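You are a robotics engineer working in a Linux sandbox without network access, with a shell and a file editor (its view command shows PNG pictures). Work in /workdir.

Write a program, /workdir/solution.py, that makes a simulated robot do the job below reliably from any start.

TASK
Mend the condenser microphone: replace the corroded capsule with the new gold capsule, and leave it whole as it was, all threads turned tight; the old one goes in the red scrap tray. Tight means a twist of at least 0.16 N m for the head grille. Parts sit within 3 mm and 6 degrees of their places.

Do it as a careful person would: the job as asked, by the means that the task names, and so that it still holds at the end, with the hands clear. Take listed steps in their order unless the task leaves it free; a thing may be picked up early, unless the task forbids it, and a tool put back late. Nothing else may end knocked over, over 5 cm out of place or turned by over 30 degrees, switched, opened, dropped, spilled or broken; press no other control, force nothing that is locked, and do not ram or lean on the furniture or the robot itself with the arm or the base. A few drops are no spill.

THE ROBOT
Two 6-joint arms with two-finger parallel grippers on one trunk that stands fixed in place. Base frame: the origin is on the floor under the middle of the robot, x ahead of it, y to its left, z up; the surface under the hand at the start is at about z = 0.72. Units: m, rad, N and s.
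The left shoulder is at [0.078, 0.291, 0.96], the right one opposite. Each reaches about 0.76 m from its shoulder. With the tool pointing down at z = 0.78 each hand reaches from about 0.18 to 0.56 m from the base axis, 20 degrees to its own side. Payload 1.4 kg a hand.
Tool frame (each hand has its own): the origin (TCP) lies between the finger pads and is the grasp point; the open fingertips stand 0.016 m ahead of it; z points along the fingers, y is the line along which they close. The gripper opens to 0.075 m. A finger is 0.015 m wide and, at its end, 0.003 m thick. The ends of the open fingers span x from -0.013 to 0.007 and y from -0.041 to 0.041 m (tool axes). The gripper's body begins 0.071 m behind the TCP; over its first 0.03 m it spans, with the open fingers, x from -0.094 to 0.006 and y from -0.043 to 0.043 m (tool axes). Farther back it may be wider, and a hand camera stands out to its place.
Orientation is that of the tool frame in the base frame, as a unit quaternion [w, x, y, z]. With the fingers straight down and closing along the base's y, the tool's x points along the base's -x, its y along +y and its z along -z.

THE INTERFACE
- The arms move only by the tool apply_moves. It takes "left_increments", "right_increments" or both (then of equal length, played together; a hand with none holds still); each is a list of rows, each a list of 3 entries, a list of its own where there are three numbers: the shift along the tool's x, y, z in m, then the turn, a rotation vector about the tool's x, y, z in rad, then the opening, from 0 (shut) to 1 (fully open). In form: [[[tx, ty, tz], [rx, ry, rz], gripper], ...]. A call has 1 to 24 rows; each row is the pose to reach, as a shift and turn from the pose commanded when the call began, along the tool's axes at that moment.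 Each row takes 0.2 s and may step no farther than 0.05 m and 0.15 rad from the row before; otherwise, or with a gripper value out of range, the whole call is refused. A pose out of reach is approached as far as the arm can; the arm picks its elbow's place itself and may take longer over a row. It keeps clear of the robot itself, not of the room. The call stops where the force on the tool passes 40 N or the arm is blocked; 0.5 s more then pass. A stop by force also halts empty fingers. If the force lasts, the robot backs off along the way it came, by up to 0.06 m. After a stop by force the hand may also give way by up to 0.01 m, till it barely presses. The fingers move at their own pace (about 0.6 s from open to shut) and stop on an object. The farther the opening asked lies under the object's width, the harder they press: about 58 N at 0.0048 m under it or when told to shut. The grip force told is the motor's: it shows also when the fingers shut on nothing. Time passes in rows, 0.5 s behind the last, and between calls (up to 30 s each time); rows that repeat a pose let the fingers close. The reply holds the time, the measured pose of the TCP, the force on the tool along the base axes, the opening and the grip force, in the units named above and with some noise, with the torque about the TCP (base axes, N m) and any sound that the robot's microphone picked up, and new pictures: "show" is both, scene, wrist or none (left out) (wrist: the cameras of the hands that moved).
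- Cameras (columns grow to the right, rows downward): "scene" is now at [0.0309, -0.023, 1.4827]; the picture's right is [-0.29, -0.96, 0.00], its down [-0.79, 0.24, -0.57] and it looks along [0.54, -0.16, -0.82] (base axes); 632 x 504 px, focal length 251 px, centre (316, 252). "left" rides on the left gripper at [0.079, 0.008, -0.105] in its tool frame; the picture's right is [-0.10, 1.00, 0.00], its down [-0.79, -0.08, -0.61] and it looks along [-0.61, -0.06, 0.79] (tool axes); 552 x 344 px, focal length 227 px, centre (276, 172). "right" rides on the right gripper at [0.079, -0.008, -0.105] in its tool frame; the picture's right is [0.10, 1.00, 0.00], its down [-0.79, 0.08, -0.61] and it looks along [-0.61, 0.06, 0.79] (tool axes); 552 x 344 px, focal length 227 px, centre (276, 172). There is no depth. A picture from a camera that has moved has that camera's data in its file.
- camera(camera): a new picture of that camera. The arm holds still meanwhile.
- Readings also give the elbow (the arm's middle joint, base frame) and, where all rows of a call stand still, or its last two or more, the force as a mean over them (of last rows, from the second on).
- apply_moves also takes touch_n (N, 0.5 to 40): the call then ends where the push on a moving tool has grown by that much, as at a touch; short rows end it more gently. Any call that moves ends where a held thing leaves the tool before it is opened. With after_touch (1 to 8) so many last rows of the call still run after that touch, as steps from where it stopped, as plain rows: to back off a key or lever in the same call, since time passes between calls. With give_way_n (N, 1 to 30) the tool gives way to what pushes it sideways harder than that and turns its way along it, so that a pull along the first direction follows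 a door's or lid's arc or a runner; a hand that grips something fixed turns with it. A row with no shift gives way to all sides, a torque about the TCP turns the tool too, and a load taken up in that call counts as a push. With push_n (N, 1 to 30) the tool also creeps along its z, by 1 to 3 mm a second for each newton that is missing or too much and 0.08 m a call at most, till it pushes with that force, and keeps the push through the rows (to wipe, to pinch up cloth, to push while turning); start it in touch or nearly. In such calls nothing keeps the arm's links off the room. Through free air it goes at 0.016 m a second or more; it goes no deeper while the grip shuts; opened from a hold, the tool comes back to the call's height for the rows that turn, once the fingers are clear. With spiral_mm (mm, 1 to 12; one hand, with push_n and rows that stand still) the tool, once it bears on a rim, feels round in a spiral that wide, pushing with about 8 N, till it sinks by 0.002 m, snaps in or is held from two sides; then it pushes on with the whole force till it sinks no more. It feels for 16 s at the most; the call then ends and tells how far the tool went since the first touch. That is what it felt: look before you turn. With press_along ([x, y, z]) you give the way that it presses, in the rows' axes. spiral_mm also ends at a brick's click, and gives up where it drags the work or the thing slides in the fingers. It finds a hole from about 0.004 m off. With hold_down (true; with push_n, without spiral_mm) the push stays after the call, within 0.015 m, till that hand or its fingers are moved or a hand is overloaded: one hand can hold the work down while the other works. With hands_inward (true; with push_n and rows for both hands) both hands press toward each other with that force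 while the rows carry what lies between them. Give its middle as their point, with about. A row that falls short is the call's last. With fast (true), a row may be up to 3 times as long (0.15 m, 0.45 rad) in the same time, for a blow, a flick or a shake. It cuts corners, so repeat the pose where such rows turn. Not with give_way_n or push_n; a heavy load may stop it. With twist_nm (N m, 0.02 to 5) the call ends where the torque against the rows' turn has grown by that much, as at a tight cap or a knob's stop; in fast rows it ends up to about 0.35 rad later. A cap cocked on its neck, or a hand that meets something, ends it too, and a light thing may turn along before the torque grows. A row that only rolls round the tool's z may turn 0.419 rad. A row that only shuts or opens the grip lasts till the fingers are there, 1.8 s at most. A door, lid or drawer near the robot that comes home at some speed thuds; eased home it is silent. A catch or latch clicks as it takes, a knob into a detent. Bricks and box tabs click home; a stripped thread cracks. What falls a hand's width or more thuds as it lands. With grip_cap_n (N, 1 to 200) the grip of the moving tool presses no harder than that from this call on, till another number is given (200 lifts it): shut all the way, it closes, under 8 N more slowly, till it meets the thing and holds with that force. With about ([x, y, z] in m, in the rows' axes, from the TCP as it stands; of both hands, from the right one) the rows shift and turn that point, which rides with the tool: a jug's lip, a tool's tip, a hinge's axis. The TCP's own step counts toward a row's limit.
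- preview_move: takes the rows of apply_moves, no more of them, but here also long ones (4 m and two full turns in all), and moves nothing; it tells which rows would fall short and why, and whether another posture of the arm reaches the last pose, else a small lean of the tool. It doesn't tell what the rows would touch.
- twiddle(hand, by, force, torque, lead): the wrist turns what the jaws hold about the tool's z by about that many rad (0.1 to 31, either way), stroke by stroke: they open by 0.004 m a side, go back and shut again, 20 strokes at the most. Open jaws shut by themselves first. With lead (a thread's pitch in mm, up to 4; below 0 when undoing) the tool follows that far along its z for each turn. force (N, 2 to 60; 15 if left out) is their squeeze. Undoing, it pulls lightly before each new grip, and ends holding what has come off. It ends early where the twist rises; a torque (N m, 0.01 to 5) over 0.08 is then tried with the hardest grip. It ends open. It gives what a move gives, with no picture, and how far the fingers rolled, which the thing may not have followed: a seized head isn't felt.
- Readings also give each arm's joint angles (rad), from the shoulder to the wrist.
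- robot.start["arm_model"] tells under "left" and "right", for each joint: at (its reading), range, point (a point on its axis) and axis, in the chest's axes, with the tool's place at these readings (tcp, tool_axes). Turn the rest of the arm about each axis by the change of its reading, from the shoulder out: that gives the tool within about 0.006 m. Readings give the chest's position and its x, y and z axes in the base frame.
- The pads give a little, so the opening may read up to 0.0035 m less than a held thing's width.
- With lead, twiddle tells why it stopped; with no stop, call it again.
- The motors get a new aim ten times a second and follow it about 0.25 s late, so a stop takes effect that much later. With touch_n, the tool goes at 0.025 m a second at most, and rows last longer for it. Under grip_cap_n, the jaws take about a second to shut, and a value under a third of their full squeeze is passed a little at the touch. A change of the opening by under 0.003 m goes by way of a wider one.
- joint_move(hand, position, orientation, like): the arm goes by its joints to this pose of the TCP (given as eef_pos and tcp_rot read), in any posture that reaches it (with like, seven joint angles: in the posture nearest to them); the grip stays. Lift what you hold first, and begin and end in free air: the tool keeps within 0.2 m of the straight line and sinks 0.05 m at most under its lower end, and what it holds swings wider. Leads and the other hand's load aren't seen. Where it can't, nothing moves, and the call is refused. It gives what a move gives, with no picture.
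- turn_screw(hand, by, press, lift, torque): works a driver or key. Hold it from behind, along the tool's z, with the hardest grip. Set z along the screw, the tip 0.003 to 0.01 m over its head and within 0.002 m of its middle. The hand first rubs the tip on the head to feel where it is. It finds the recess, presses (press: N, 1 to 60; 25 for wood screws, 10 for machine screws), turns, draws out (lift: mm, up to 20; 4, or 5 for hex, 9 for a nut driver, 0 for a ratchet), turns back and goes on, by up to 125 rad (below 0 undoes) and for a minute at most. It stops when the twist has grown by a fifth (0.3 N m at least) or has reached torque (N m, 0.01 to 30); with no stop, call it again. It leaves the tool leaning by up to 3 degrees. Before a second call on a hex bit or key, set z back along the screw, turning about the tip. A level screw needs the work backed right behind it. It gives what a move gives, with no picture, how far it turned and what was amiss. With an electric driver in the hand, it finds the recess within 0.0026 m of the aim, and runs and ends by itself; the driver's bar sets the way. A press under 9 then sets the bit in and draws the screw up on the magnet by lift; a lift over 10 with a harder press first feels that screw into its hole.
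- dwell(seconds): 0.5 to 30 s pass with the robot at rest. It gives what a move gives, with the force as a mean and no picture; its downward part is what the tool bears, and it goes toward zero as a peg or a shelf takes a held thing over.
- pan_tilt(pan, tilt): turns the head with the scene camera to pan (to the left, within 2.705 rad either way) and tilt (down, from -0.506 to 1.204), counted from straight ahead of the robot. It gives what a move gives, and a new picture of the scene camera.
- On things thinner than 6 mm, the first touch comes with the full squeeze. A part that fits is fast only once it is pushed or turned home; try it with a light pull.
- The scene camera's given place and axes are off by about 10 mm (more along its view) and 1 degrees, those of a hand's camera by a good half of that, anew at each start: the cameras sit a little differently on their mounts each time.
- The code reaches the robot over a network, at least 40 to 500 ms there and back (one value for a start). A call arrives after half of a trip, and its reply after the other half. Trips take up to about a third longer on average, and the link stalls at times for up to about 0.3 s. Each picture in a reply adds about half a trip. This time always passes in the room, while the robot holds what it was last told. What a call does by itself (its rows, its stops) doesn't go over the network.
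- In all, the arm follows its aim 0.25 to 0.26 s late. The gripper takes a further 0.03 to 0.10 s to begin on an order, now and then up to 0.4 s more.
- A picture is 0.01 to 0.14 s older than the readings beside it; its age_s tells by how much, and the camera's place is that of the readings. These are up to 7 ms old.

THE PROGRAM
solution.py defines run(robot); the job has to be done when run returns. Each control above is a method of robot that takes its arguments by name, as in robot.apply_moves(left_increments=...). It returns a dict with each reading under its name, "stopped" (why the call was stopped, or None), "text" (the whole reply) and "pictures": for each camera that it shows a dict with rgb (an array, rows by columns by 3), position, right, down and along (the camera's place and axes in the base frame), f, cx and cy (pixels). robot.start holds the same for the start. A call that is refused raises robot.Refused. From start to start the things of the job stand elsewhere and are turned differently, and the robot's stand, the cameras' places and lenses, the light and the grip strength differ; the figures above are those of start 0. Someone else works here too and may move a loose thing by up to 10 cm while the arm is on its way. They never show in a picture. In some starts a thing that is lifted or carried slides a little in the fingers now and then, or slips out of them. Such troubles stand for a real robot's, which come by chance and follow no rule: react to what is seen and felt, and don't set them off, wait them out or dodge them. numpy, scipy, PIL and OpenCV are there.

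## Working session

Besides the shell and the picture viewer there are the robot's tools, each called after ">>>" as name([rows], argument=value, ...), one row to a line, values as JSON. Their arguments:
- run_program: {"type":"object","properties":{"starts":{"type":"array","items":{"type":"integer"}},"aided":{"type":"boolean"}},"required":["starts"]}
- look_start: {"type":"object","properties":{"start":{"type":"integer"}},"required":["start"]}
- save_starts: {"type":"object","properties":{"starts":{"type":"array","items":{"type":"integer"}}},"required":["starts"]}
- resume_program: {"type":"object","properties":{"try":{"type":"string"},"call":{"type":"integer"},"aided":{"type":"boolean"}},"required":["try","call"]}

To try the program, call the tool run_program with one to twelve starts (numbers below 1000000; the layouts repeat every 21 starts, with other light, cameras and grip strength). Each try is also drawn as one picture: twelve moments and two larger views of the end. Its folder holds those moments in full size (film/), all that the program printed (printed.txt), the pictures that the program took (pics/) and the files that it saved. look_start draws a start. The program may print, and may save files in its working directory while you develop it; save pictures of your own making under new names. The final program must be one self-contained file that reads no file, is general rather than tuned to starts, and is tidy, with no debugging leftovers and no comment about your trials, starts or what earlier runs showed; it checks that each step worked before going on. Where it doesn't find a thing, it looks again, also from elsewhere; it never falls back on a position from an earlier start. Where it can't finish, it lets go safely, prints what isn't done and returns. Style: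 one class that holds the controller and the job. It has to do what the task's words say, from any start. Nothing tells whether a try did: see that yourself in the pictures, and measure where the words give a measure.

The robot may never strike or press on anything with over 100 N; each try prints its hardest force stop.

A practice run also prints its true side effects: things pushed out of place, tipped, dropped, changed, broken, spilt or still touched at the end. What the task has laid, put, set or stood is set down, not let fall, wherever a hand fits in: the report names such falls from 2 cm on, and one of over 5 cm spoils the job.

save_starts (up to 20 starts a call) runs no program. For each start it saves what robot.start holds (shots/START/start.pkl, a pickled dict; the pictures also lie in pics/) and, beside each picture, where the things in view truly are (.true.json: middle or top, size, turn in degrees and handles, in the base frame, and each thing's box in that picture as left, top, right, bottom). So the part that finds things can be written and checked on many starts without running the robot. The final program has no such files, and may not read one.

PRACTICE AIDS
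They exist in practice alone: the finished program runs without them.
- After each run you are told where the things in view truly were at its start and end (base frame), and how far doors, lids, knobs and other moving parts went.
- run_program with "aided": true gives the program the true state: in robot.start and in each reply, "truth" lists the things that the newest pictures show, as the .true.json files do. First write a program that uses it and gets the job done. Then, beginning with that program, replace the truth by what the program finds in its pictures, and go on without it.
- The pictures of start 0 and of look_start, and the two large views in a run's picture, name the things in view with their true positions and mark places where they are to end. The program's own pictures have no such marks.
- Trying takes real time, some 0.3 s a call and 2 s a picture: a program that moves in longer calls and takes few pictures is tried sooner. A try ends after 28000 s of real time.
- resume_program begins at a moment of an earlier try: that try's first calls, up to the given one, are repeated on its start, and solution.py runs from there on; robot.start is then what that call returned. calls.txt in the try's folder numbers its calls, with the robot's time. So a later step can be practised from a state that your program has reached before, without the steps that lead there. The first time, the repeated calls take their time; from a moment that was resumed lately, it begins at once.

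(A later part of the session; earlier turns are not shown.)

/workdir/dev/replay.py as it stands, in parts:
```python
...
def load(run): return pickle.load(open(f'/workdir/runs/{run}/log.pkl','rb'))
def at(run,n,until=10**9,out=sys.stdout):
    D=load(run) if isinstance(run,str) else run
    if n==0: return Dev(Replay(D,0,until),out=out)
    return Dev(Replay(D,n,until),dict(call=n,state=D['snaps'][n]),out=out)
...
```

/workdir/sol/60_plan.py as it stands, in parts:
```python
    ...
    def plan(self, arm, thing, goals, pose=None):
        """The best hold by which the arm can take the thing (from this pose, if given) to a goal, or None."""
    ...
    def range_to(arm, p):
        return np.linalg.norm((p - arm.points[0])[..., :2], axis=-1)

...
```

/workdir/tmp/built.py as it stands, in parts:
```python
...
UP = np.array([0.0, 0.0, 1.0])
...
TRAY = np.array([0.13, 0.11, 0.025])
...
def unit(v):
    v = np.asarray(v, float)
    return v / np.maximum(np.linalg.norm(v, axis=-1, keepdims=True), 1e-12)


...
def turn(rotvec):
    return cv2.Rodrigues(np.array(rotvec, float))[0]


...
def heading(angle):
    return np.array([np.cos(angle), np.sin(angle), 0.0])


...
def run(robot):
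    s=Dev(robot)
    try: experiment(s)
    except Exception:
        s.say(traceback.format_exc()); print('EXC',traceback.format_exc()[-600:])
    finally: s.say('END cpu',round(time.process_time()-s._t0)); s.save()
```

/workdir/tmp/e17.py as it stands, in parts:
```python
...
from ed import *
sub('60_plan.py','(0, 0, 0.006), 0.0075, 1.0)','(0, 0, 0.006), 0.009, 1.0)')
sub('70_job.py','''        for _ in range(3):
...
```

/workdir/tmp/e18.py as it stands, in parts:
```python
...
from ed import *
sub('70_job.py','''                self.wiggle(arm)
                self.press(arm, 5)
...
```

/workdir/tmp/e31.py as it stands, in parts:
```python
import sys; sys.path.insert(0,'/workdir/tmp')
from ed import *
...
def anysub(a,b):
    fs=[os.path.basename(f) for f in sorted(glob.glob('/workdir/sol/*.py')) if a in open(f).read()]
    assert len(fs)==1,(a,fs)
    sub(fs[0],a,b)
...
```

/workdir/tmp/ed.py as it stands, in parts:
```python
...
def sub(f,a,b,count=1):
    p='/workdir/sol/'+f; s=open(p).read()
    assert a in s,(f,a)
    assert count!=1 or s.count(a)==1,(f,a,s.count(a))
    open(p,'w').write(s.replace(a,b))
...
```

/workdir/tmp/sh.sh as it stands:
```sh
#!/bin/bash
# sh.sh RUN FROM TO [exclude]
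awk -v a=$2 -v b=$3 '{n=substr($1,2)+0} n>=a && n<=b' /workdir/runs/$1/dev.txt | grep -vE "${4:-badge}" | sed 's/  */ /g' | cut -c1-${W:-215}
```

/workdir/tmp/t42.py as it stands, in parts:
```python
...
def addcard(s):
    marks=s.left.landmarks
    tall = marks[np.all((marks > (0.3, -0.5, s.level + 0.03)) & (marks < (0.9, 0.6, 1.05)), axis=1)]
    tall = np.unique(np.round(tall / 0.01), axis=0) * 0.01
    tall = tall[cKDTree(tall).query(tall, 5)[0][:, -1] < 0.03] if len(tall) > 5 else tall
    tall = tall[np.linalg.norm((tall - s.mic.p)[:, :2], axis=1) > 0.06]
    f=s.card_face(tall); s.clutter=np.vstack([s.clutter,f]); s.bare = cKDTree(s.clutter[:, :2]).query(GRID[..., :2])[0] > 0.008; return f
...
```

```bash
cd /workdir; tmp/sh.sh 038_start126 78 130; python - <<'EOF'
import pickle
D=pickle.load(open('runs/038_start126/log.pkl','rb'))
for i,(n,k,r) in enumerate(D['log']):
    t=[(t['centre'],t['tilt'],t['yaw']) for t in r.get('truth',[]) or [] if 'centre' in t and 'corro' in t['name']]
    if i<60: print(i+78,r['time'],r['right_eef_pos'],r['right_contact_force'],t, 'PIC' if r.get('pictures') else '')
EOF
```

```text
[78 t=199] retreat
[79 t=204] == ADVANCE [('micr', 'table', False), ('gril', 'table', False), ('corr', 'lost', False), ('gold', 'table', False)] cpu 0
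[79 t=204] find corroded capsule
[80 t=206] go 0.075 p [ 0.3663 -0.1052 0.9225] z [ 0.238 -0.322 -0.916] dq [ -1 -38 26 -26 5 1] roll -0.017 F [5.4, -5.1, 1.9] w 0.0745
[81 t=207] track microphone False sup 0.00 moved [0. 0. 0.] T[0.329, 0.124, 0.777] y-41.0 t0 d[10. 2. -3.7] yaw-0 tilt0.9
[81 t=207] search_tray -> True
[81 t=207] lies_in_tray -> False
[81 t=207] search corroded capsule 1 (np.float64(0.8), array([ 0.5731, -0.0819, 0.722 ]), 'T[0.56, -0.091, 0.728] y178.0 t97 d[13. 1.6 -5.1] yaw179 tilt97.4')
[81 t=207] search corroded capsule 1 (np.float64(0.8), array([ 0.573 , -0.0819, 0.722 ]), 'T[0.56, -0.091, 0.728] y178.0 t97 d[13. 1.6 -5. ] yaw179 tilt97.4')
[81 t=207] plan left corroded capsule in_tray None 0.1s
[81 t=207] plan right corroded capsule in_tray None 0.6s
[81 t=207] plan_halfway corroded capsule 
[81 t=207] plan right corroded capsule aside None 0.6s
[81 t=207] plan left corroded capsule aside None 0.1s
[81 t=207] rake corroded capsule
[83 t=217] go p [0.2584 0.4564 0.9813] z [ 0.221 0.016 -0.975] dq [ 2 -20 12 26 0 -10] roll -0.641 F [3.1, 1.4, 1.9] w 0.0745
[96 t=255] search microphone 13 (np.float64(0.8), array([0.3372, 0.1213, 0.7194]), 'T[0.329, 0.124, 0.777] y-41.0 t0 d[ 8.4 -3. -1.1] yaw0 tilt0.4')
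[97 t=266] go 0.054 p [ 0.5286 -0.1028 0.7804] z [ 0.571 0.25 -0.782] dq [ 10 16 -20 -34 12 -27] roll 0.05 F [-3.3, -2.5, 1.0] w 0.054
[98 t=267] track corroded capsule True sup 0.74 moved [-8. -0.6 1.7] T[0.56, -0.091, 0.728] y178.0 t97 d[ 4.6 1. -3.3] yaw177 tilt97.3
[100 t=274] come_down 0.05 p [ 0.5553 -0.0839 0.7437] z [ 0.593 0.243 -0.768] dq [ 3 2 -6 -13 23 -1] roll 0.07 F [-0.6, 0.0, 0.9] w 0.0
[101 t=276] press 3 p [ 0.5537 -0.0844 0.7414] z [ 0.587 0.244 -0.772] dq [ 1 37 6 32 4 -2] roll 0.07 F [-1.7, 0.3, 4.7] w 0.0
[103 t=284] lift 0.06 p [ 0.4927 -0.0915 0.7847] z [ 0.581 0.21 -0.786] dq [ 2 -21 4 -13 0 -2] roll 0.124 F [2.6, 0.6, 0.0] w 0.0
[103 t=284] !! Setback the corroded capsule lay where it could not be gripped
[103 t=284] retreat
[105 t=288] lift 0.06 False p [ 0.4562 -0.1066 0.8259] z [ 0.563 0.206 -0.8 ] dq [ 7 -20 0 -13 8 -6] roll 0.138 F [0.2, 0.1, -1.0] w 0.0751
[106 t=291] lift 0.0895 True p [ 0.4582 -0.1076 0.9119] z [ 0.557 0.201 -0.806] dq [ 4 -20 3 -3 1 0] roll 0.139 F [-0.6, 0.3, -1.1] w 0.0751
[106 t=291] == ADVANCE [('micr', 'table', False), ('gril', 'table', False), ('corr', 'lost', False), ('gold', 'table', False)] cpu 10
[106 t=291] find corroded capsule
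[107 t=293] go 0.075 p [ 0.4724 -0.0993 0.9368] z [ 0.207 0.095 -0.974] dq [ 1 14 -14 19 -5 -20] roll 0.042 F [-4.7, -1.6, -1.0] w 0.0751
[108 t=294] track microphone True sup 0.94 moved [ 0.3 -0.2 0.6] T[0.329, 0.124, 0.777] y-41.0 t0 d[ 9.9 0.9 -3.2] yaw0 tilt1.0
[108 t=294] rider corroded capsule False sup 0.00
[108 t=294] search_tray -> False
[108 t=294] search corroded capsule 1 (np.float64(0.86), array([ 0.5707, -0.0867, 0.7219]), 'T[0.564, -0.094, 0.728] y178.0 t97 d[ 6.4 -0.1 -5.2] yaw178 tilt97.5')
[108 t=294] search corroded capsule 1 (np.float64(0.86), array([ 0.5707, -0.0867, 0.7219]), 'T[0.564, -0.094, 0.728] y178.0 t97 d[ 6.4 -0.1 -5.2] yaw178 tilt97.5')
[108 t=294] plan left corroded capsule in_tray None 0.1s
[108 t=294] plan right corroded capsule in_tray None 0.8s
[108 t=294] plan_halfway corroded capsule 
[108 t=294] plan right corroded capsule aside None 0.8s
[108 t=294] plan left corroded capsule aside None 0.1s
[108 t=294] rake corroded capsule
[109 t=301] go 0.054 p [ 0.5324 -0.0808 0.7916] z [ 0.63 -0.04 -0.776] dq [ 10 20 16 -48 36 1] roll 0.522 F [0.2, -1.0, 2.2] w 0.054
[110 t=302] track corroded capsule True sup 0.87 moved [-2. 1. 2.1] T[0.564, -0.094, 0.728] y178.0 t97 d[ 4.5 0.9 -3.1] yaw179 tilt97.4
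[112 t=309] come_down 0.05 p [ 0.5596 -0.0862 0.7443] z [ 0.641 -0.059 -0.765] dq [ 3 3 -9 -11 3 -15] roll 0.492 F [-1.4, -0.2, 1.4] w 0.0
[113 t=311] press 3 p [ 0.5579 -0.087 0.7418] z [ 0.636 -0.063 -0.769] dq [ 0 37 6 27 -9 -2] roll 0.494 F [-2.6, -1.6, 4.7] w 0.0
[115 t=318] lift 0.06 p [ 0.4967 -0.0932 0.7842] z [ 0.621 -0.082 -0.78 ] dq [ 3 -22 5 -17 0 -2] roll 0.55 F [1.6, 0.7, -1.2] w 0.0
[115 t=318] !! Setback the corroded capsule lay where it could not be gripped
[115 t=318] retreat
[117 t=322] lift 0.06 False p [ 0.4561 -0.0885 0.8245] z [ 0.597 -0.083 -0.798] dq [ 3 -21 3 -21 16 -12] roll 0.618 F [2.0, 0.8, -1.6] w 0.0751
[118 t=326] lift 0.091 True p [ 0.4577 -0.0902 0.9126] z [ 0.585 -0.093 -0.806] dq [ 6 -23 14 -19 1 2] roll 0.616 F [1.0, 0.2, 0.6] w 0.0751
[118 t=326] == ADVANCE [('micr', 'table', False), ('gril', 'table', False), ('corr', 'lost', False), ('gold', 'table', False)] cpu 15
[118 t=326] find corroded capsule
[119 t=328] go 0.075 p [ 0.4747 -0.1034 0.9363] z [ 0.204 0.087 -0.975] dq [ 2 15 -17 15 -8 -23] roll 0.045 F [-6.5, -1.8, -2.2] w 0.0751
[120 t=329] track microphone True sup 0.88 moved [-0.3 -0.5 0.3] T[0.329, 0.124, 0.777] y-41.0 t0 d[ 9.6 0.4 -2.8] yaw0 tilt1.0
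[120 t=329] rider corroded capsule False sup 0.00
[120 t=329] search_tray -> False
[120 t=329] search corroded capsule 1 (np.float64(0.82), array([ 0.5716, -0.0889, 0.7218]), 'T[0.565, -0.096, 0.728] y177.0 t97 d[ 6.2 -0.3 -5.2] yaw176 tilt97.4')
[120 t=329] search corroded capsule 1 (np.float64(0.82), array([ 0.5716, -0.0889, 0.7218]), 'T[0.565, -0.096, 0.728] y177.0 t97 d[ 6.2 -0.3 -5.2] yaw176 tilt97.4')
[120 t=329] plan left corroded capsule in_tray None 0.1s
[120 t=329] plan right corroded capsule in_tray None 0.8s
[120 t=329] plan_halfway corroded capsule 
[120 t=329] plan right corroded capsule aside None 0.8s
[120 t=329] plan left corroded capsule aside None 0.1s
[120 t=329] rake corroded capsule
[121 t=337] go 0.054 p [ 0.5331 -0.0841 0.7896] z [ 0.632 -0.049 -0.774] dq [ 10 18 9 -38 30 0] roll 0.522 F [1.3, 0.0, 0.9] w 0.0551
[122 t=338] track corroded capsule True sup 0.88 moved [-2. 0.9 2. ] T[0.565, -0.096, 0.728] y177.0 t97 d[ 4.3 0.6 -3.2] yaw178 tilt97.3
[124 t=346] come_down 0.05 p [ 0.5607 -0.0875 0.7441] z [ 0.64 -0.058 -0.766] dq [ 1 1 -4 -15 2 -16] roll 0.489 F [-2.4, -1.4, 0.9] w 0.0
[125 t=347] press 3 p [ 0.5587 -0.0876 0.7417] z [ 0.635 -0.059 -0.77 ] dq [-1 37 5 28 -8 -1] roll 0.49 F [-2.3, -0.7, 4.9] w 0.0
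[127 t=355] lift 0.06 p [ 0.4987 -0.0958 0.7847] z [ 0.617 -0.08 -0.783] dq [ 5 -22 10 -25 0 -2] roll 0.545 F [2.6, 2.1, 0.0] w 0.0
[127 t=355] !! Setback the corroded capsule lay where it could not be gripped
[127 t=355] retreat
[129 t=359] lift 0.06 False p [ 0.4587 -0.091 0.8247] z [ 0.593 -0.077 -0.801] dq [ 4 -22 3 -18 18 -12] roll 0.609 F [1.6, -0.2, -1.0] w 0.0749
[130 t=362] lift 0.0908 True p [ 0.46 -0.0924 0.9118] z [ 0.583 -0.085 -0.808] dq [ 5 -21 7 -10 1 0] roll 0.609 F [0.2, -0.1, -0.4] w 0.0749
[130 t=362] == ADVANCE [('micr', 'table', False), ('gril', 'table', False), ('corr', 'lost', False), ('gold', 'table', False)] cpu 19
[130 t=362] find corroded capsule
78 199.0 [0.2468, -0.4499, 0.979] [0.1, 0.3, 0.2] [([0.56, -0.091, 0.728], 97, 178.0)] PIC
79 204.1 [0.2468, -0.4499, 0.979] [0.5, 1.1, 0.1] [([0.56, -0.091, 0.728], 97, 178.0)] 
80 206.2 [0.2468, -0.4499, 0.979] [0.2, -0.2, -0.3] [([0.56, -0.091, 0.728], 97, 178.0)] 
81 207.0 [0.2468, -0.4499, 0.979] [0.2, 0.6, 0.1] [([0.56, -0.091, 0.728], 97, 178.0)] PIC
82 215.5 [0.2468, -0.4499, 0.979] [0.5, -0.8, 1.0] [([0.56, -0.091, 0.728], 97, 178.0)] 
83 216.9 [0.2468, -0.4499, 0.979] [0.0, 0.2, -0.2] [([0.56, -0.091, 0.728], 97, 178.0)] 
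84 220.1 [0.2663, -0.2197, 0.9705] [2.5, -0.3, 2.6] [([0.56, -0.091, 0.728], 97, 178.0)] PIC
85 222.9 [0.2935, -0.0588, 0.9884] [-2.0, -2.0, -2.1] [([0.56, -0.091, 0.728], 97, 178.0)] PIC
86 226.1 [0.357, -0.0266, 0.9729] [-3.9, -3.8, -3.1] [([0.56, -0.091, 0.728], 97, 178.0)] PIC
87 228.9 [0.4565, -0.0761, 0.9727] [5.4, 4.2, 2.0] [([0.56, -0.091, 0.728], 97, 178.0)] PIC
88 232.0 [0.4706, -0.161, 0.9681] [-3.8, -0.9, -1.9] [([0.56, -0.091, 0.728], 97, 178.0)] PIC
89 234.6 [0.3688, -0.2011, 1.0475] [3.3, 1.0, 1.8] [([0.56, -0.091, 0.728], 97, 178.0)] PIC
90 238.2 [0.3474, -0.1415, 0.9837] [1.2, -0.1, 2.1] [([0.56, -0.091, 0.728], 97, 178.0)] PIC
91 240.9 [0.3218, -0.2792, 1.0415] [0.0, -0.1, -3.1] [([0.56, -0.091, 0.728], 97, 178.0)] PIC
92 243.5 [0.4245, -0.3019, 0.9671] [-3.9, 1.2, -0.8] [([0.56, -0.091, 0.728], 97, 178.0)] PIC
93 246.7 [0.4768, -0.3604, 0.9747] [4.5, -1.1, 1.3] [([0.56, -0.091, 0.728], 97, 178.0)] PIC
94 249.6 [0.4165, -0.4212, 0.9687] [-4.7, 3.7, -2.2] [([0.56, -0.091, 0.728], 97, 178.0)] PIC
95 252.0 [0.2947, -0.4195, 0.9757] [2.3, -1.8, 1.4] [([0.56, -0.091, 0.728], 97, 178.0)] PIC
96 255.0 [0.2435, -0.4456, 0.9715] [-0.5, -0.7, -1.1] [([0.56, -0.091, 0.728], 97, 178.0)] PIC
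97 266.2 [0.5242, -0.1038, 0.7848] [-3.3, -2.5, 1.0] [([0.56, -0.091, 0.728], 97, 178.0)] 
98 267.0 [0.5247, -0.1035, 0.7851] [-3.4, -0.9, 0.9] [([0.56, -0.091, 0.728], 97, 178.0)] PIC
99 271.5 [0.5257, -0.1017, 0.7861] [-2.6, -1.9, 1.5] [([0.56, -0.091, 0.728], 97, 178.0)] 
100 274.1 [0.5511, -0.0849, 0.748] [-0.6, 0.0, 0.9] [([0.56, -0.091, 0.728], 97, 178.0)] 
101 275.9 [0.5494, -0.0854, 0.7458] [-1.7, 0.3, 4.7] [([0.56, -0.091, 0.728], 97, 178.0)] 
102 281.0 [0.4893, -0.0908, 0.7343] [3.0, 0.2, -0.5] [([0.564, -0.094, 0.728], 97, 178.0)] 
103 283.6 [0.4883, -0.0927, 0.7888] [2.6, 0.6, 0.0] [([0.564, -0.094, 0.728], 97, 178.0)] 
104 285.0 [0.4882, -0.0926, 0.7888] [2.0, 1.0, -0.6] [([0.564, -0.094, 0.728], 97, 178.0)] 
105 287.6 [0.4515, -0.1079, 0.8301] [0.2, 0.1, -1.0] [([0.564, -0.094, 0.728], 97, 178.0)] 
106 290.6 [0.4528, -0.1091, 0.9163] [-0.6, 0.3, -1.1] [([0.564, -0.094, 0.728], 97, 178.0)] 
107 292.9 [0.4662, -0.1013, 0.9427] [-4.7, -1.6, -1.0] [([0.564, -0.094, 0.728], 97, 178.0)] 
108 293.6 [0.4662, -0.1014, 0.9427] [-4.6, -2.4, -2.1] [([0.564, -0.094, 0.728], 97, 178.0)] PIC
109 300.7 [0.5286, -0.082, 0.7957] [0.2, -1.0, 2.2] [([0.564, -0.094, 0.728], 97, 178.0)] 
110 301.5 [0.5291, -0.0825, 0.7958] [0.0, -0.2, 2.1] [([0.564, -0.094, 0.728], 97, 178.0)] PIC
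111 306.2 [0.5293, -0.0825, 0.7949] [0.0, -0.8, 0.6] [([0.564, -0.094, 0.728], 97, 178.0)] 
112 308.8 [0.5562, -0.0871, 0.7482] [-1.4, -0.2, 1.4] [([0.564, -0.094, 0.728], 97, 178.0)] 
113 310.6 [0.5544, -0.088, 0.7458] [-2.6, -1.6, 4.7] [([0.564, -0.094, 0.728], 97, 179.0)] 
114 315.7 [0.4946, -0.0915, 0.7339] [1.0, 0.1, 0.5] [([0.565, -0.096, 0.728], 97, 177.0)] 
115 318.3 [0.4929, -0.0944, 0.788] [1.6, 0.7, -1.2] [([0.565, -0.096, 0.728], 97, 177.0)] 
116 319.7 [0.4929, -0.0944, 0.788] [0.8, 0.2, 0.4] [([0.565, -0.096, 0.728], 97, 177.0)] 
117 322.3 [0.4519, -0.09, 0.8282] [2.0, 0.8, -1.6] [([0.565, -0.096, 0.728], 97, 177.0)] 
118 325.5 [0.4529, -0.0922, 0.9166] [1.0, 0.2, 0.6] [([0.565, -0.096, 0.728], 97, 177.0)] 
119 328.5 [0.4684, -0.1053, 0.9422] [-6.5, -1.8, -2.2] [([0.565, -0.096, 0.728], 97, 177.0)] 
120 329.3 [0.4683, -0.1054, 0.9422] [-7.2, -3.1, -1.9] [([0.565, -0.096, 0.728], 97, 177.0)] PIC
121 336.9 [0.5293, -0.0852, 0.7937] [1.3, 0.0, 0.9] [([0.565, -0.096, 0.728], 97, 177.0)] 
122 338.5 [0.5298, -0.0848, 0.7937] [-0.3, 0.5, 1.2] [([0.565, -0.096, 0.728], 97, 177.0)] PIC
123 343.0 [0.5298, -0.0855, 0.7936] [-0.2, -1.0, 1.5] [([0.565, -0.096, 0.728], 97, 177.0)] 
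124 345.6 [0.5573, -0.0884, 0.748] [-2.4, -1.4, 0.9] [([0.565, -0.096, 0.728], 97, 177.0)] 
125 347.4 [0.5554, -0.0885, 0.7456] [-2.3, -0.7, 4.9] [([0.565, -0.096, 0.728], 97, 177.0)] 
126 352.6 [0.4964, -0.0936, 0.734] [2.6, -1.4, 0.5] [([0.563, -0.1, 0.728], 97, 170.0)] 
127 355.2 [0.495, -0.097, 0.7885] [2.6, 2.1, 0.0] [([0.563, -0.1, 0.728], 97, 170.0)] 
128 356.6 [0.4948, -0.0969, 0.7885] [2.8, 0.4, -0.7] [([0.563, -0.1, 0.728], 97, 170.0)] 
129 359.2 [0.4547, -0.0924, 0.8285] [1.6, -0.2, -1.0] [([0.563, -0.1, 0.728], 97, 170.0)] 
130 362.5 [0.4553, -0.0942, 0.9158] [0.2, -0.1, -0.4] [([0.563, -0.1, 0.728], 97, 170.0)] 
131 365.4 [0.4701, -0.1069, 0.9429] [-6.3, -3.4, -1.7] [([0.563, -0.1, 0.728], 97, 170.0)] 
132 366.2 [0.4702, -0.1071, 0.9429] [-5.1, -2.0, -1.7] [([0.563, -0.1, 0.728], 97, 170.0)] PIC
133 373.8 [0.2517, -0.4538, 0.9857] [3.4, -1.7, 1.3] [([0.563, -0.1, 0.728], 97, 170.0)] 
134 379.4 [0.2512, -0.4536, 0.9855] [2.3, -0.6, 1.2] [([0.563, -0.1, 0.728], 97, 170.0)] 
135 380.9 [0.2511, -0.4534, 0.9853] [3.1, -1.7, 1.1] [([0.563, -0.1, 0.728], 97, 170.0)] 
136 382.6 [0.251, -0.4534, 0.9853] [2.0, -1.3, 0.4] [([0.563, -0.1, 0.728], 97, 170.0)] 
137 383.4 [0.2509, -0.4533, 0.9852] [3.3, -1.8, 1.9] [([0.563, -0.1, 0.728], 97, 170.0)] PIC
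```

```bash
cd /workdir; cp -r sol tmp/sol_rake; cat > tmp/e32.py <<'EOF'
import sys; sys.path.insert(0,'/workdir/tmp')
from ed import *
import glob,os,shutil
def anysub(a,b):
    fs=[os.path.basename(f) for f in sorted(glob.glob('/workdir/sol/*.py')) if a in open(f).read()]
    assert len(fs)==1,(a,fs)
    sub(fs[0],a,b)
for f in ('60_plan.py','70_job.py'): shutil.copy('/workdir/tmp/sol_v8/'+f,'/workdir/sol/'+f)
EOF
python tmp/e32.py; diff -rq sol tmp/sol_v8
cat > tmp/cover.py <<'EOF'
import sys; sys.path.insert(0,'/workdir/dev'); sys.path.insert(0,'/workdir/tmp')
import os; os.environ['OMP_NUM_THREADS']='1'; os.environ['OPENBLAS_NUM_THREADS']='1'
from t42 import *
RUNS=sorted(r.split('/')[1] for r in glob.glob('runs/03[015]*/log.pkl') if '111' not in r)
null=open(os.devnull,'w')
def state(run):
    D=load(run)
    for k in sorted(D['snaps']):
        s=at(D,k,out=null)
        if s.grille.on=='table' and s.old.on=='mic' and s.gold.on=='table': break
    else: return None
    s.card=addcard(s); return s
def solid(s,thing):
    pts=[s.card+[-0.004,0,0], s.clutter[np.abs(s.clutter[:,2]-s.level-0.018)<1e-6]-UP*0.012]
    pts+=[t.p+t.shape.skin@t.R.T for t in s.things if t is not thing and t.p is not None]
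    a=np.linspace(0,2*np.pi,80); pts+=[s.mic.p+np.c_[0.0458*np.cos(a),0.0458*np.sin(a),0*a+h] for h in (0.003,0.008,0.013)]
    c=np.array([(1,1,0),(1,-1,0),(-1,-1,0),(-1,1,0),(1,1,0)])*TRAY/2
    pts+=[s.tray.p+np.linspace(a,b,40)@s.tray.R.T+UP*h for a,b in zip(c,c[1:]) for h in (0.004,0.012,0.02)]
    return cKDTree(np.vstack(pts))
def sample(s,rng,which):
    thing=dict(old=s.old,gold=s.gold,grille=s.grille)[which]
    far=dict(old=s.tray.p,gold=s.gold.p,grille=s.grille.p)[which]
    tree=solid(s,thing)
    while True:
        kind=(1 if rng.random()<0.85 else 2) if which!='grille' else rng.choice([0,1,1,1,2])
        h,tilt,_=thing.rests[kind]; R=turn(UP*rng.uniform(0,2*np.pi))@turn(tilt); skin=thing.shape.skin@R.T
        p=(s.mic.p+(far-s.mic.p)*rng.random())*[1,1,0]+UP*(s.level+h); way=heading(rng.uniform(0,2*np.pi))
        if np.all(np.abs((p-s.tray.p)@s.tray.R)[:2]<TRAY[:2]/2): continue
        if np.linalg.norm((p-s.mic.p)[:2])<0.045:
            way=unit((p-s.mic.p)*[1,1,0]+0.01*way); p=p+way*0.02
            while tree.query(p+skin)[0].min()<0.004 or np.linalg.norm((p-s.mic.p)[:2])<0.05: p=p+way*0.003
        if tree.query(p+skin)[0].min()<0.004: continue
        hit=False
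        for _ in range(int(rng.exponential(0.09)/0.002)):
            if tree.query(p+way*0.002+skin)[0].min()<0.0035:
                hit=True; p=p-way*rng.exponential(0.006); break
            p=p+way*0.002
        if p[0]<0.2 or abs(p[1])>0.56 or p[0]>0.78 or tree.query(p+skin)[0].min()<0.003: continue
        return thing,p,R,kind,hit
def what(s,p):
    d=dict(mic=np.linalg.norm((p-s.mic.p)[:2])-0.046,tray=np.linalg.norm(np.maximum(np.abs((p-s.tray.p)@s.tray.R)[:2]-TRAY[:2]/2,0)),
      card=np.linalg.norm(s.card-p,axis=1).min() if len(s.card) else 9,low=np.linalg.norm((s.clutter[np.abs(s.clutter[:,2]-s.level-0.018)<1e-6]-p)[:,:2],axis=1).min())
    for t in (s.gold,s.grille):
        if np.linalg.norm(t.p-p)>1e-6: d[t.name[:4]]=np.linalg.norm((t.p-p)[:2])-0.02
    k=min(d,key=d.get); return k,round(float(d[k]),3)
def job(run):
    s=state(run); out=[]
    if s is None: return out
    rng=np.random.default_rng(int(run.split('start')[1]))
    for which in ['old']*4+['gold']*3+['grille']*4:
        thing,p,R,kind,hit=sample(s,rng,which)
        if ONLY is not None and (run,len(out)) not in ONLY: out.append(None); continue
        keep=thing.p,thing.R,thing.on,s.old.p
        thing.p,thing.R,thing.on=p,R,'table'
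        if which=='gold': s.old.p=None
        plans=[s.plan(arm,thing,s.aside) for arm in s.arms.values()]
        ok=[pl for pl in plans if pl]
        out.append(dict(run=run,i=len(out),which=which,p=p,R=R,kind=kind,hit=hit,ok=bool(ok),near=what(s,p),rng=round(min(s.range_to(a,p) for a in s.arms.values()),3),
           width=ok and min(ok,key=lambda pl:pl.cost).hold.width,cost=ok and min(pl.cost for pl in ok)))
        thing.p,thing.R,thing.on,s.old.p=keep
    return [o for o in out if o]
ONLY=None
if __name__=='__main__':
    from multiprocessing import Pool
    if len(sys.argv)>2: ONLY={(o['run'],o['i']) for o in pickle.load(open(sys.argv[2],'rb')) if not o['ok']}
    with Pool(2) as P: res=sum(P.map(job,RUNS,1),[])
    pickle.dump(res,open(sys.argv[1],'wb'))
    for w in ('old','gold','grille'):
        r=[o for o in res if o['which']==w]; print(w,len(r),'ok',sum(o['ok'] for o in r))
    for o in res:
        if not o['ok']: print(o['run'],o['i'],o['which'],'kind',o['kind'],o['p'][:2].round(3),o['near'],'range',o['rng'])
EOF
time python tmp/cover.py tmp/cov0.pkl
```

```text
Files sol/50_find.py and tmp/sol_v8/50_find.py differ
old 124 ok 44
gold 93 ok 36
grille 124 ok 99
030_start69 0 old kind 1 [ 0.518 -0.087] ('tray', 0.096) range 0.505
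030_start69 1 old kind 1 [ 0.639 -0.17 ] ('tray', 0.034) range 0.593
030_start69 4 gold kind 1 [0.573 0.158] ('mic', 0.063) range 0.532
030_start69 5 gold kind 1 [0.405 0.207] ('gril', 0.031) range 0.357
030_start69 10 grille kind 2 [0.498 0.243] ('low', 0.031) range 0.442
030_start71 2 old kind 1 [0.459 0.036] ('gold', 0.021) range 0.479
030_start71 7 grille kind 1 [0.217 0.401] ('low', 0.259) range 0.187
030_start71 8 grille kind 1 [0.433 0.313] ('low', 0.031) range 0.373
030_start71 9 grille kind 1 [0.437 0.198] ('low', 0.027) range 0.39
030_start71 10 grille kind 2 [0.396 0.205] ('low', 0.058) range 0.349
030_start74 0 old kind 2 [ 0.518 -0.079] ('tray', 0.027) range 0.509
030_start74 1 old kind 1 [ 0.638 -0.07 ] ('card', 0.026) range 0.622
030_start74 2 old kind 1 [0.532 0.024] ('mic', 0.074) range 0.547
030_start74 3 old kind 1 [ 0.509 -0.001] ('mic', 0.099) range 0.539
030_start74 4 gold kind 1 [0.53  0.231] ('mic', 0.042) range 0.475
030_start74 5 gold kind 2 [0.522 0.206] ('mic', 0.016) range 0.471
030_start74 6 gold kind 2 [0.514 0.218] ('mic', 0.028) range 0.461
030_start74 10 grille kind 1 [0.524 0.51 ] ('low', 0.064) range 0.51
030_start76 0 old kind 1 [0.462 0.121] ('tray', 0.035) range 0.44
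030_start76 1 old kind 1 [0.43  0.415] ('low', 0.038) range 0.388
030_start76 3 old kind 2 [0.444 0.11 ] ('tray', 0.02) range 0.428
030_start76 10 grille kind 1 [0.473 0.288] ('low', 0.027) range 0.413
030_start77 2 old kind 1 [0.351 0.1  ] ('mic', 0.041) range 0.353
030_start77 3 old kind 1 [0.397 0.058] ('tray', 0.018) range 0.414
030_start77 5 gold kind 1 [0.399 0.232] ('low', 0.02) range 0.346
030_start77 8 grille kind 1 [0.429 0.401] ('low', 0.078) range 0.382
030_start77 9 grille kind 2 [0.344 0.245] ('low', 0.03) range 0.289
030_start78 0 old kind 1 [ 0.571 -0.064] ('tray', 0.107) range 0.563
030_start78 3 old kind 2 [ 0.693 -0.062] ('card', 0.045) range 0.677
030_start78 4 gold kind 1 [0.615 0.034] ('mic', 0.131) range 0.615
030_start78 5 gold kind 2 [0.573 0.138] ('mic', 0.02) range 0.538
030_start78 6 gold kind 1 [0.715 0.016] ('card', 0.038) range 0.714
030_start82 2 old kind 1 [ 0.482 -0.015] ('mic', 0.067) range 0.509
030_start82 5 gold kind 1 [0.428 0.143] ('mic', 0.026) range 0.4
030_start82 10 grille kind 1 [0.361 0.035] ('mic', 0.093) range 0.402
030_start83 0 old kind 1 [0.386 0.066] ('gril', 0.046) range 0.402
030_start83 1 old kind 1 [0.408 0.016] ('gril', 0.03) range 0.449
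030_start83 2 old kind 1 [0.404 0.024] ('gril', 0.029) range 0.441
030_start83 4 gold kind 1 [0.357 0.23 ] ('mic', 0.023) range 0.305
030_start83 5 gold kind 1 [0.441 0.386] ('low', 0.026) range 0.39
030_start83 6 gold kind 1 [0.469 0.465] ('low', 0.105) range 0.441
030_start84 0 old kind 1 [ 0.407 -0.086] ('tray', 0.074) range 0.408
030_start84 2 old kind 1 [0.357 0.   ] ('mic', 0.081) range 0.422
030_start84 3 old kind 1 [0.385 0.074] ('mic', 0.023) range 0.395
030_start84 5 gold kind 1 [0.408 0.104] ('mic', 0.026) range 0.399
030_start84 7 grille kind 2 [0.316 0.373] ('low', 0.106) range 0.266
030_start84 8 grille kind 2 [0.342 0.325] ('low', 0.066) range 0.283
030_start87 0 old kind 1 [0.509 0.133] ('tray', 0.023) range 0.479
030_start87 1 old kind 2 [0.682 0.167] ('card', 0.047) range 0.635
030_start87 2 old kind 1 [0.572 0.05 ] ('tray', 0.0) range 0.57
030_start87 3 old kind 1 [0.615 0.126] ('tray', 0.028) range 0.581
030_start87 5 gold kind 1 [0.512 0.316] ('low', 0.021) range 0.453
030_start87 6 gold kind 1 [0.53  0.287] ('low', 0.032) range 0.47
030_start89 0 old kind 1 [ 0.557 -0.2  ] ('tray', 0.063) range 0.507
030_start99 0 old kind 1 [ 0.598 -0.045] ('gold', 0.12) range 0.596
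030_start99 1 old kind 1 [ 0.543 -0.053] ('tray', 0.13) range 0.543
030_start99 3 old kind 1 [0.549 0.018] ('gold', 0.062) range 0.564
030_start99 4 gold kind 1 [0.704 0.043] ('card', 0.054) range 0.694
030_start99 5 gold kind 1 [0.555 0.104] ('mic', 0.042) range 0.533
030_start99 6 gold kind 1 [ 0.709 -0.055] ('card', 0.026) range 0.694
030_start99 10 grille kind 2 [0.341 0.143] ('mic', 0.152) range 0.322
031_start105 2 old kind 1 [0.361 0.062] ('mic', 0.022) range 0.383
031_start105 8 grille kind 2 [0.359 0.293] ('low', 0.053) range 0.299
031_start105 9 grille kind 1 [0.296 0.308] ('low', 0.101) range 0.235
031_start106 0 old kind 2 [0.488 0.203] ('mic', 0.025) range 0.439
031_start106 1 old kind 1 [0.488 0.194] ('mic', 0.034) range 0.441
031_start106 4 gold kind 1 [0.704 0.265] ('card', 0.028) range 0.645
031_start106 5 gold kind 1 [0.405 0.412] ('low', 0.069) range 0.363
031_start106 6 gold kind 1 [0.615 0.345] ('low', 0.074) range 0.557
031_start106 8 grille kind 1 [0.345 0.042] ('tray', 0.106) range 0.384
031_start108 1 old kind 1 [0.495 0.133] ('tray', 0.026) range 0.466
031_start108 2 old kind 2 [0.531 0.131] ('tray', 0.015) range 0.501
031_start108 3 old kind 2 [0.536 0.117] ('tray', 0.0) range 0.51
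031_start108 4 gold kind 2 [0.554 0.297] ('low', 0.022) range 0.494
031_start108 5 gold kind 1 [0.519 0.299] ('low', 0.028) range 0.459
031_start109 0 old kind 1 [0.442 0.008] ('gril', 0.047) range 0.481
031_start109 2 old kind 1 [0.623 0.127] ('gold', 0.02) range 0.589
031_start109 4 gold kind 1 [0.514 0.141] ('mic', 0.067) range 0.481
031_start109 5 gold kind 1 [ 0.657 -0.031] ('card', 0.076) range 0.655
031_start109 6 gold kind 1 [0.599 0.23 ] ('low', 0.061) range 0.544
031_start109 8 grille kind 2 [0.396 0.114] ('mic', 0.031) range 0.384
031_start110 0 old kind 2 [ 0.406 -0.207] ('tray', 0.036) range 0.358
031_start110 2 old kind 1 [ 0.454 -0.019] ('mic', 0.019) range 0.483
031_start110 3 old kind 1 [ 0.458 -0.101] ('gold', 0.015) range 0.445
031_start110 4 gold kind 1 [ 0.47  -0.069] ('mic', 0.068) range 0.47
031_start110 6 gold kind 1 [ 0.521 -0.109] ('card', 0.09) range 0.499
031_start110 7 grille kind 2 [0.414 0.259] ('low', 0.032) range 0.356
031_start112 0 old kind 1 [0.468 0.045] ('mic', 0.075) range 0.481
031_start112 1 old kind 1 [0.506 0.127] ('mic', 0.025) range 0.479
031_start112 3 old kind 1 [0.377 0.076] ('gril', 0.034) range 0.388
031_start112 4 gold kind 1 [0.645 0.214] ('card', 0.038) range 0.591
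031_start112 6 gold kind 1 [0.614 0.099] ('card', 0.077) range 0.589
031_start119 0 old kind 1 [0.396 0.066] ('tray', 0.026) range 0.409
031_start119 3 old kind 1 [0.345 0.102] ('mic', 0.034) range 0.347
031_start119 4 gold kind 1 [0.386 0.152] ('mic', 0.035) range 0.358
031_start120 1 old kind 1 [0.706 0.003] ('card', 0.045) range 0.71
031_start120 2 old kind 1 [0.558 0.075] ('gold', 0.011) range 0.546
031_start120 3 old kind 1 [0.559 0.064] ('gold', 0.017) range 0.552
031_start120 4 gold kind 1 [0.556 0.13 ] ('mic', 0.021) range 0.524
031_start120 5 gold kind 1 [0.609 0.244] ('low', 0.02) range 0.552
031_start120 6 gold kind 1 [0.588 0.126] ('mic', 0.043) range 0.556
035_start103 1 old kind 2 [0.491 0.023] ('mic', 0.027) range 0.513
035_start103 2 old kind 1 [0.638 0.016] ('card', 0.026) range 0.644
035_start103 3 old kind 1 [ 0.532 -0.035] ('tray', 0.065) range 0.541
035_start103 5 gold kind 1 [0.441 0.164] ('mic', 0.038) range 0.404
035_start103 6 gold kind 1 [0.432 0.304] ('low', 0.022) range 0.372
035_start103 8 grille kind 2 [0.399 0.041] ('mic', 0.059) range 0.427
035_start106 0 old kind 2 [0.488 0.203] ('mic', 0.025) range 0.439
035_start106 1 old kind 1 [0.488 0.194] ('mic', 0.034) range 0.441
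035_start106 4 gold kind 1 [0.707 0.261] ('card', 0.028) range 0.649
035_start106 5 gold kind 1 [0.403 0.414] ('low', 0.071) range 0.362
035_start106 6 gold kind 1 [0.614 0.345] ('low', 0.075) range 0.556
035_start106 8 grille kind 1 [0.344 0.041] ('tray', 0.105) range 0.384
035_start107 1 old kind 1 [0.485 0.051] ('mic', 0.027) range 0.492
035_start107 3 old kind 1 [0.565 0.057] ('mic', 0.061) range 0.56
035_start107 4 gold kind 1 [0.429 0.229] ('low', 0.031) range 0.375
035_start107 5 gold kind 1 [0.422 0.242] ('low', 0.019) range 0.367
035_start116 0 old kind 1 [0.501 0.042] ('mic', 0.057) range 0.51
035_start116 2 old kind 1 [0.545 0.038] ('mic', 0.064) range 0.551
035_start116 3 old kind 2 [0.53  0.042] ('mic', 0.057) range 0.536
035_start116 5 gold kind 1 [0.49 0.22] ('mic', 0.034) range 0.437
035_start116 6 gold kind 1 [0.532 0.261] ('low', 0.053) range 0.474
035_start116 7 grille kind 2 [ 0.258 -0.092] ('tray', 0.199) range 0.287
035_start120 1 old kind 1 [0.706 0.002] ('card', 0.048) range 0.711
035_start120 2 old kind 1 [0.558 0.074] ('gold', 0.011) range 0.547
035_start120 3 old kind 1 [0.559 0.063] ('gold', 0.018) range 0.552
035_start120 4 gold kind 1 [0.557 0.128] ('mic', 0.022) range 0.526
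035_start120 5 gold kind 1 [0.61  0.243] ('low', 0.021) range 0.553
035_start120 6 gold kind 1 [0.59  0.125] ('mic', 0.043) range 0.557
035_start121 0 old kind 1 [0.453 0.057] ('mic', 0.052) range 0.462
035_start121 1 old kind 1 [ 0.477 -0.018] ('tray', 0.027) range 0.504
035_start121 2 old kind 1 [ 0.52  -0.012] ('tray', 0.029) range 0.543
035_start121 3 old kind 1 [0.483 0.061] ('mic', 0.039) range 0.485
035_start121 5 gold kind 1 [0.586 0.139] ('mic', 0.044) range 0.55
035_start121 6 gold kind 1 [0.595 0.402] ('low', 0.028) range 0.545
035_start121 9 grille kind 2 [0.41  0.283] ('low', 0.071) range 0.35
035_start122 0 old kind 1 [0.517 0.025] ('mic', 0.031) range 0.534
035_start122 1 old kind 1 [ 0.557 -0.015] ('mic', 0.081) range 0.573
035_start122 2 old kind 1 [ 0.519 -0.05 ] ('tray', 0.053) range 0.523
035_start122 3 old kind 1 [ 0.559 -0.027] ('tray', 0.081) range 0.569
035_start122 4 gold kind 1 [0.527 0.273] ('low', 0.022) range 0.467
035_start122 6 gold kind 1 [0.558 0.186] ('mic', 0.053) range 0.511
035_start122 8 grille kind 2 [ 0.425 -0.004] ('mic', 0.088) range 0.47
035_start123 1 old kind 1 [0.524 0.213] ('mic', 0.023) range 0.472
035_start123 6 gold kind 1 [0.39 0.35] ('gril', 0.031) range 0.333
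035_start123 8 grille kind 2 [0.259 0.41 ] ('mic', 0.218) range 0.227
035_start124 0 old kind 1 [0.5  0.03] ('mic', 0.022) range 0.516
035_start124 1 old kind 1 [0.48 0.03] ('mic', 0.021) range 0.5
035_start124 3 old kind 1 [ 0.494 -0.065] ('tray', 0.019) range 0.493
035_start124 4 gold kind 1 [0.351 0.342] ('low', 0.089) range 0.294
035_start49 0 old kind 1 [ 0.413 -0.   ] ('gril', 0.041) range 0.463
035_start49 1 old kind 1 [0.408 0.016] ('gril', 0.033) range 0.45
035_start49 2 old kind 2 [0.655 0.215] ('card', 0.033) range 0.601
035_start49 3 old kind 2 [0.582 0.084] ('gold', 0.083) range 0.565
035_start49 4 gold kind 1 [0.58  0.162] ('mic', 0.089) range 0.538
035_start49 9 grille kind 2 [0.407 0.083] ('mic', 0.041) range 0.409
035_start99 0 old kind 1 [ 0.598 -0.044] ('gold', 0.119) range 0.596
035_start99 1 old kind 1 [ 0.543 -0.053] ('gold', 0.131) range 0.543
035_start99 3 old kind 1 [0.547 0.019] ('gold', 0.061) range 0.563
035_start99 4 gold kind 1 [0.7   0.048] ('card', 0.069) range 0.688
035_start99 5 gold kind 1 [0.553 0.108] ('mic', 0.04) range 0.529
035_start99 6 gold kind 1 [ 0.721 -0.06 ] ('card', 0.026) range 0.704
real	4m0.573s
user	7m31.521s
sys	0m1.359s
```

```bash
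cd /workdir; grep -n "opening\|\.width" sol/*.py | cut -c1-190
```

```text
sol/00_head.py:145:                                      opening=0.075, seat=THREAD_START + 0.0333, play=(0.0005, 0.01, 0.015, 0.01))
sol/00_head.py:148:                            opening=0.054, seat=CAPSULE_SEAT, play=(0.004, 0.06, 0.1, 0.012))
sol/20_motion.py:12:        """Command these joint angles row by row. grip is one opening, or one for each row."""
sol/20_motion.py:17:        for before, q, opening in zip(np.vstack([arm.command, path]), path, grips):
sol/20_motion.py:20:            steps += [(part, float(opening)) for part in np.linspace(before, q, count + 1)[1:]]
sol/20_motion.py:24:            for q, opening in steps[:24]:
sol/20_motion.py:26:                rows.append([(R0.T @ (p + R @ about - p0) - about).tolist(), rotvec_of(R0.T @ R).tolist(), opening])
sol/20_motion.py:31:            arm.command, arm.grip = q, opening
sol/40_fit.py:38:        finger = FINGER + [0, view.width / 2, 0]
sol/40_fit.py:104:        before_finger = (off_hand < -3) & (np.abs(in_tool[:, 1]) < view.width / 2) & (in_tool[:, 2] < 0.04)
sol/60_plan.py:4:    def hand_points(self, arm, q, opening):
sol/60_plan.py:7:        finger = FINGER_WIRES + [0, opening / 2, 0]
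sol/60_plan.py:26:    def clearance(self, arm, q, opening, obstacles, loaded=False):
sol/60_plan.py:28:        points, radii = self.hand_points(arm, q, opening)
sol/60_plan.py:37:    def go(self, arm, goal, opening=None):
sol/60_plan.py:40:        width = arm.load.width if loaded else opening or FULL_OPEN
sol/60_plan.py:69:        grip = None if loaded or opening is None else opening / FULL_OPEN
sol/60_plan.py:106:    def stance(self, arm, p, R, opening, obstacles):
sol/60_plan.py:111:        gap, height = self.clearance(arm, q, opening, obstacles)
sol/60_plan.py:146:            stance = self.stance(arm, *tool, min(thing.opening, thing.width + 0.016), obstacles)
sol/60_plan.py:161:            stance = self.stance(arm, *self.tool_pose(pose.p, pose.R, hold), thing.opening, obstacles)
sol/60_plan.py:163:            if goal and all(self.clearance(arm, q, thing.opening, obstacles)[0] > 0.003
sol/70_job.py:19:        if abs(self.state[arm.side + "_width"] - thing.width) > 0.0045:
sol/70_job.py:36:        self.go(arm, self.way_out(arm, self.reach_for(arm, thing, hold), rise, hold.p)[-1], thing.opening)
sol/70_job.py:39:        for _ in range(3 if thing.width > 0.02 else 0):
sol/70_job.py:48:        rise, thing.width = 0.075 if thing is self.grille else 0.06, hold.width
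sol/70_job.py:116:        self.let_go(arm, on, min(arm.load.opening, arm.load.width + 0.02))
sol/70_job.py:196:            stance = self.stance(arm, p + 0.01 * UP, steep, arm.load.width, self.obstacles(arm))
sol/70_job.py:237:        self.let_go(arm, "mic", self.gold.opening)
```

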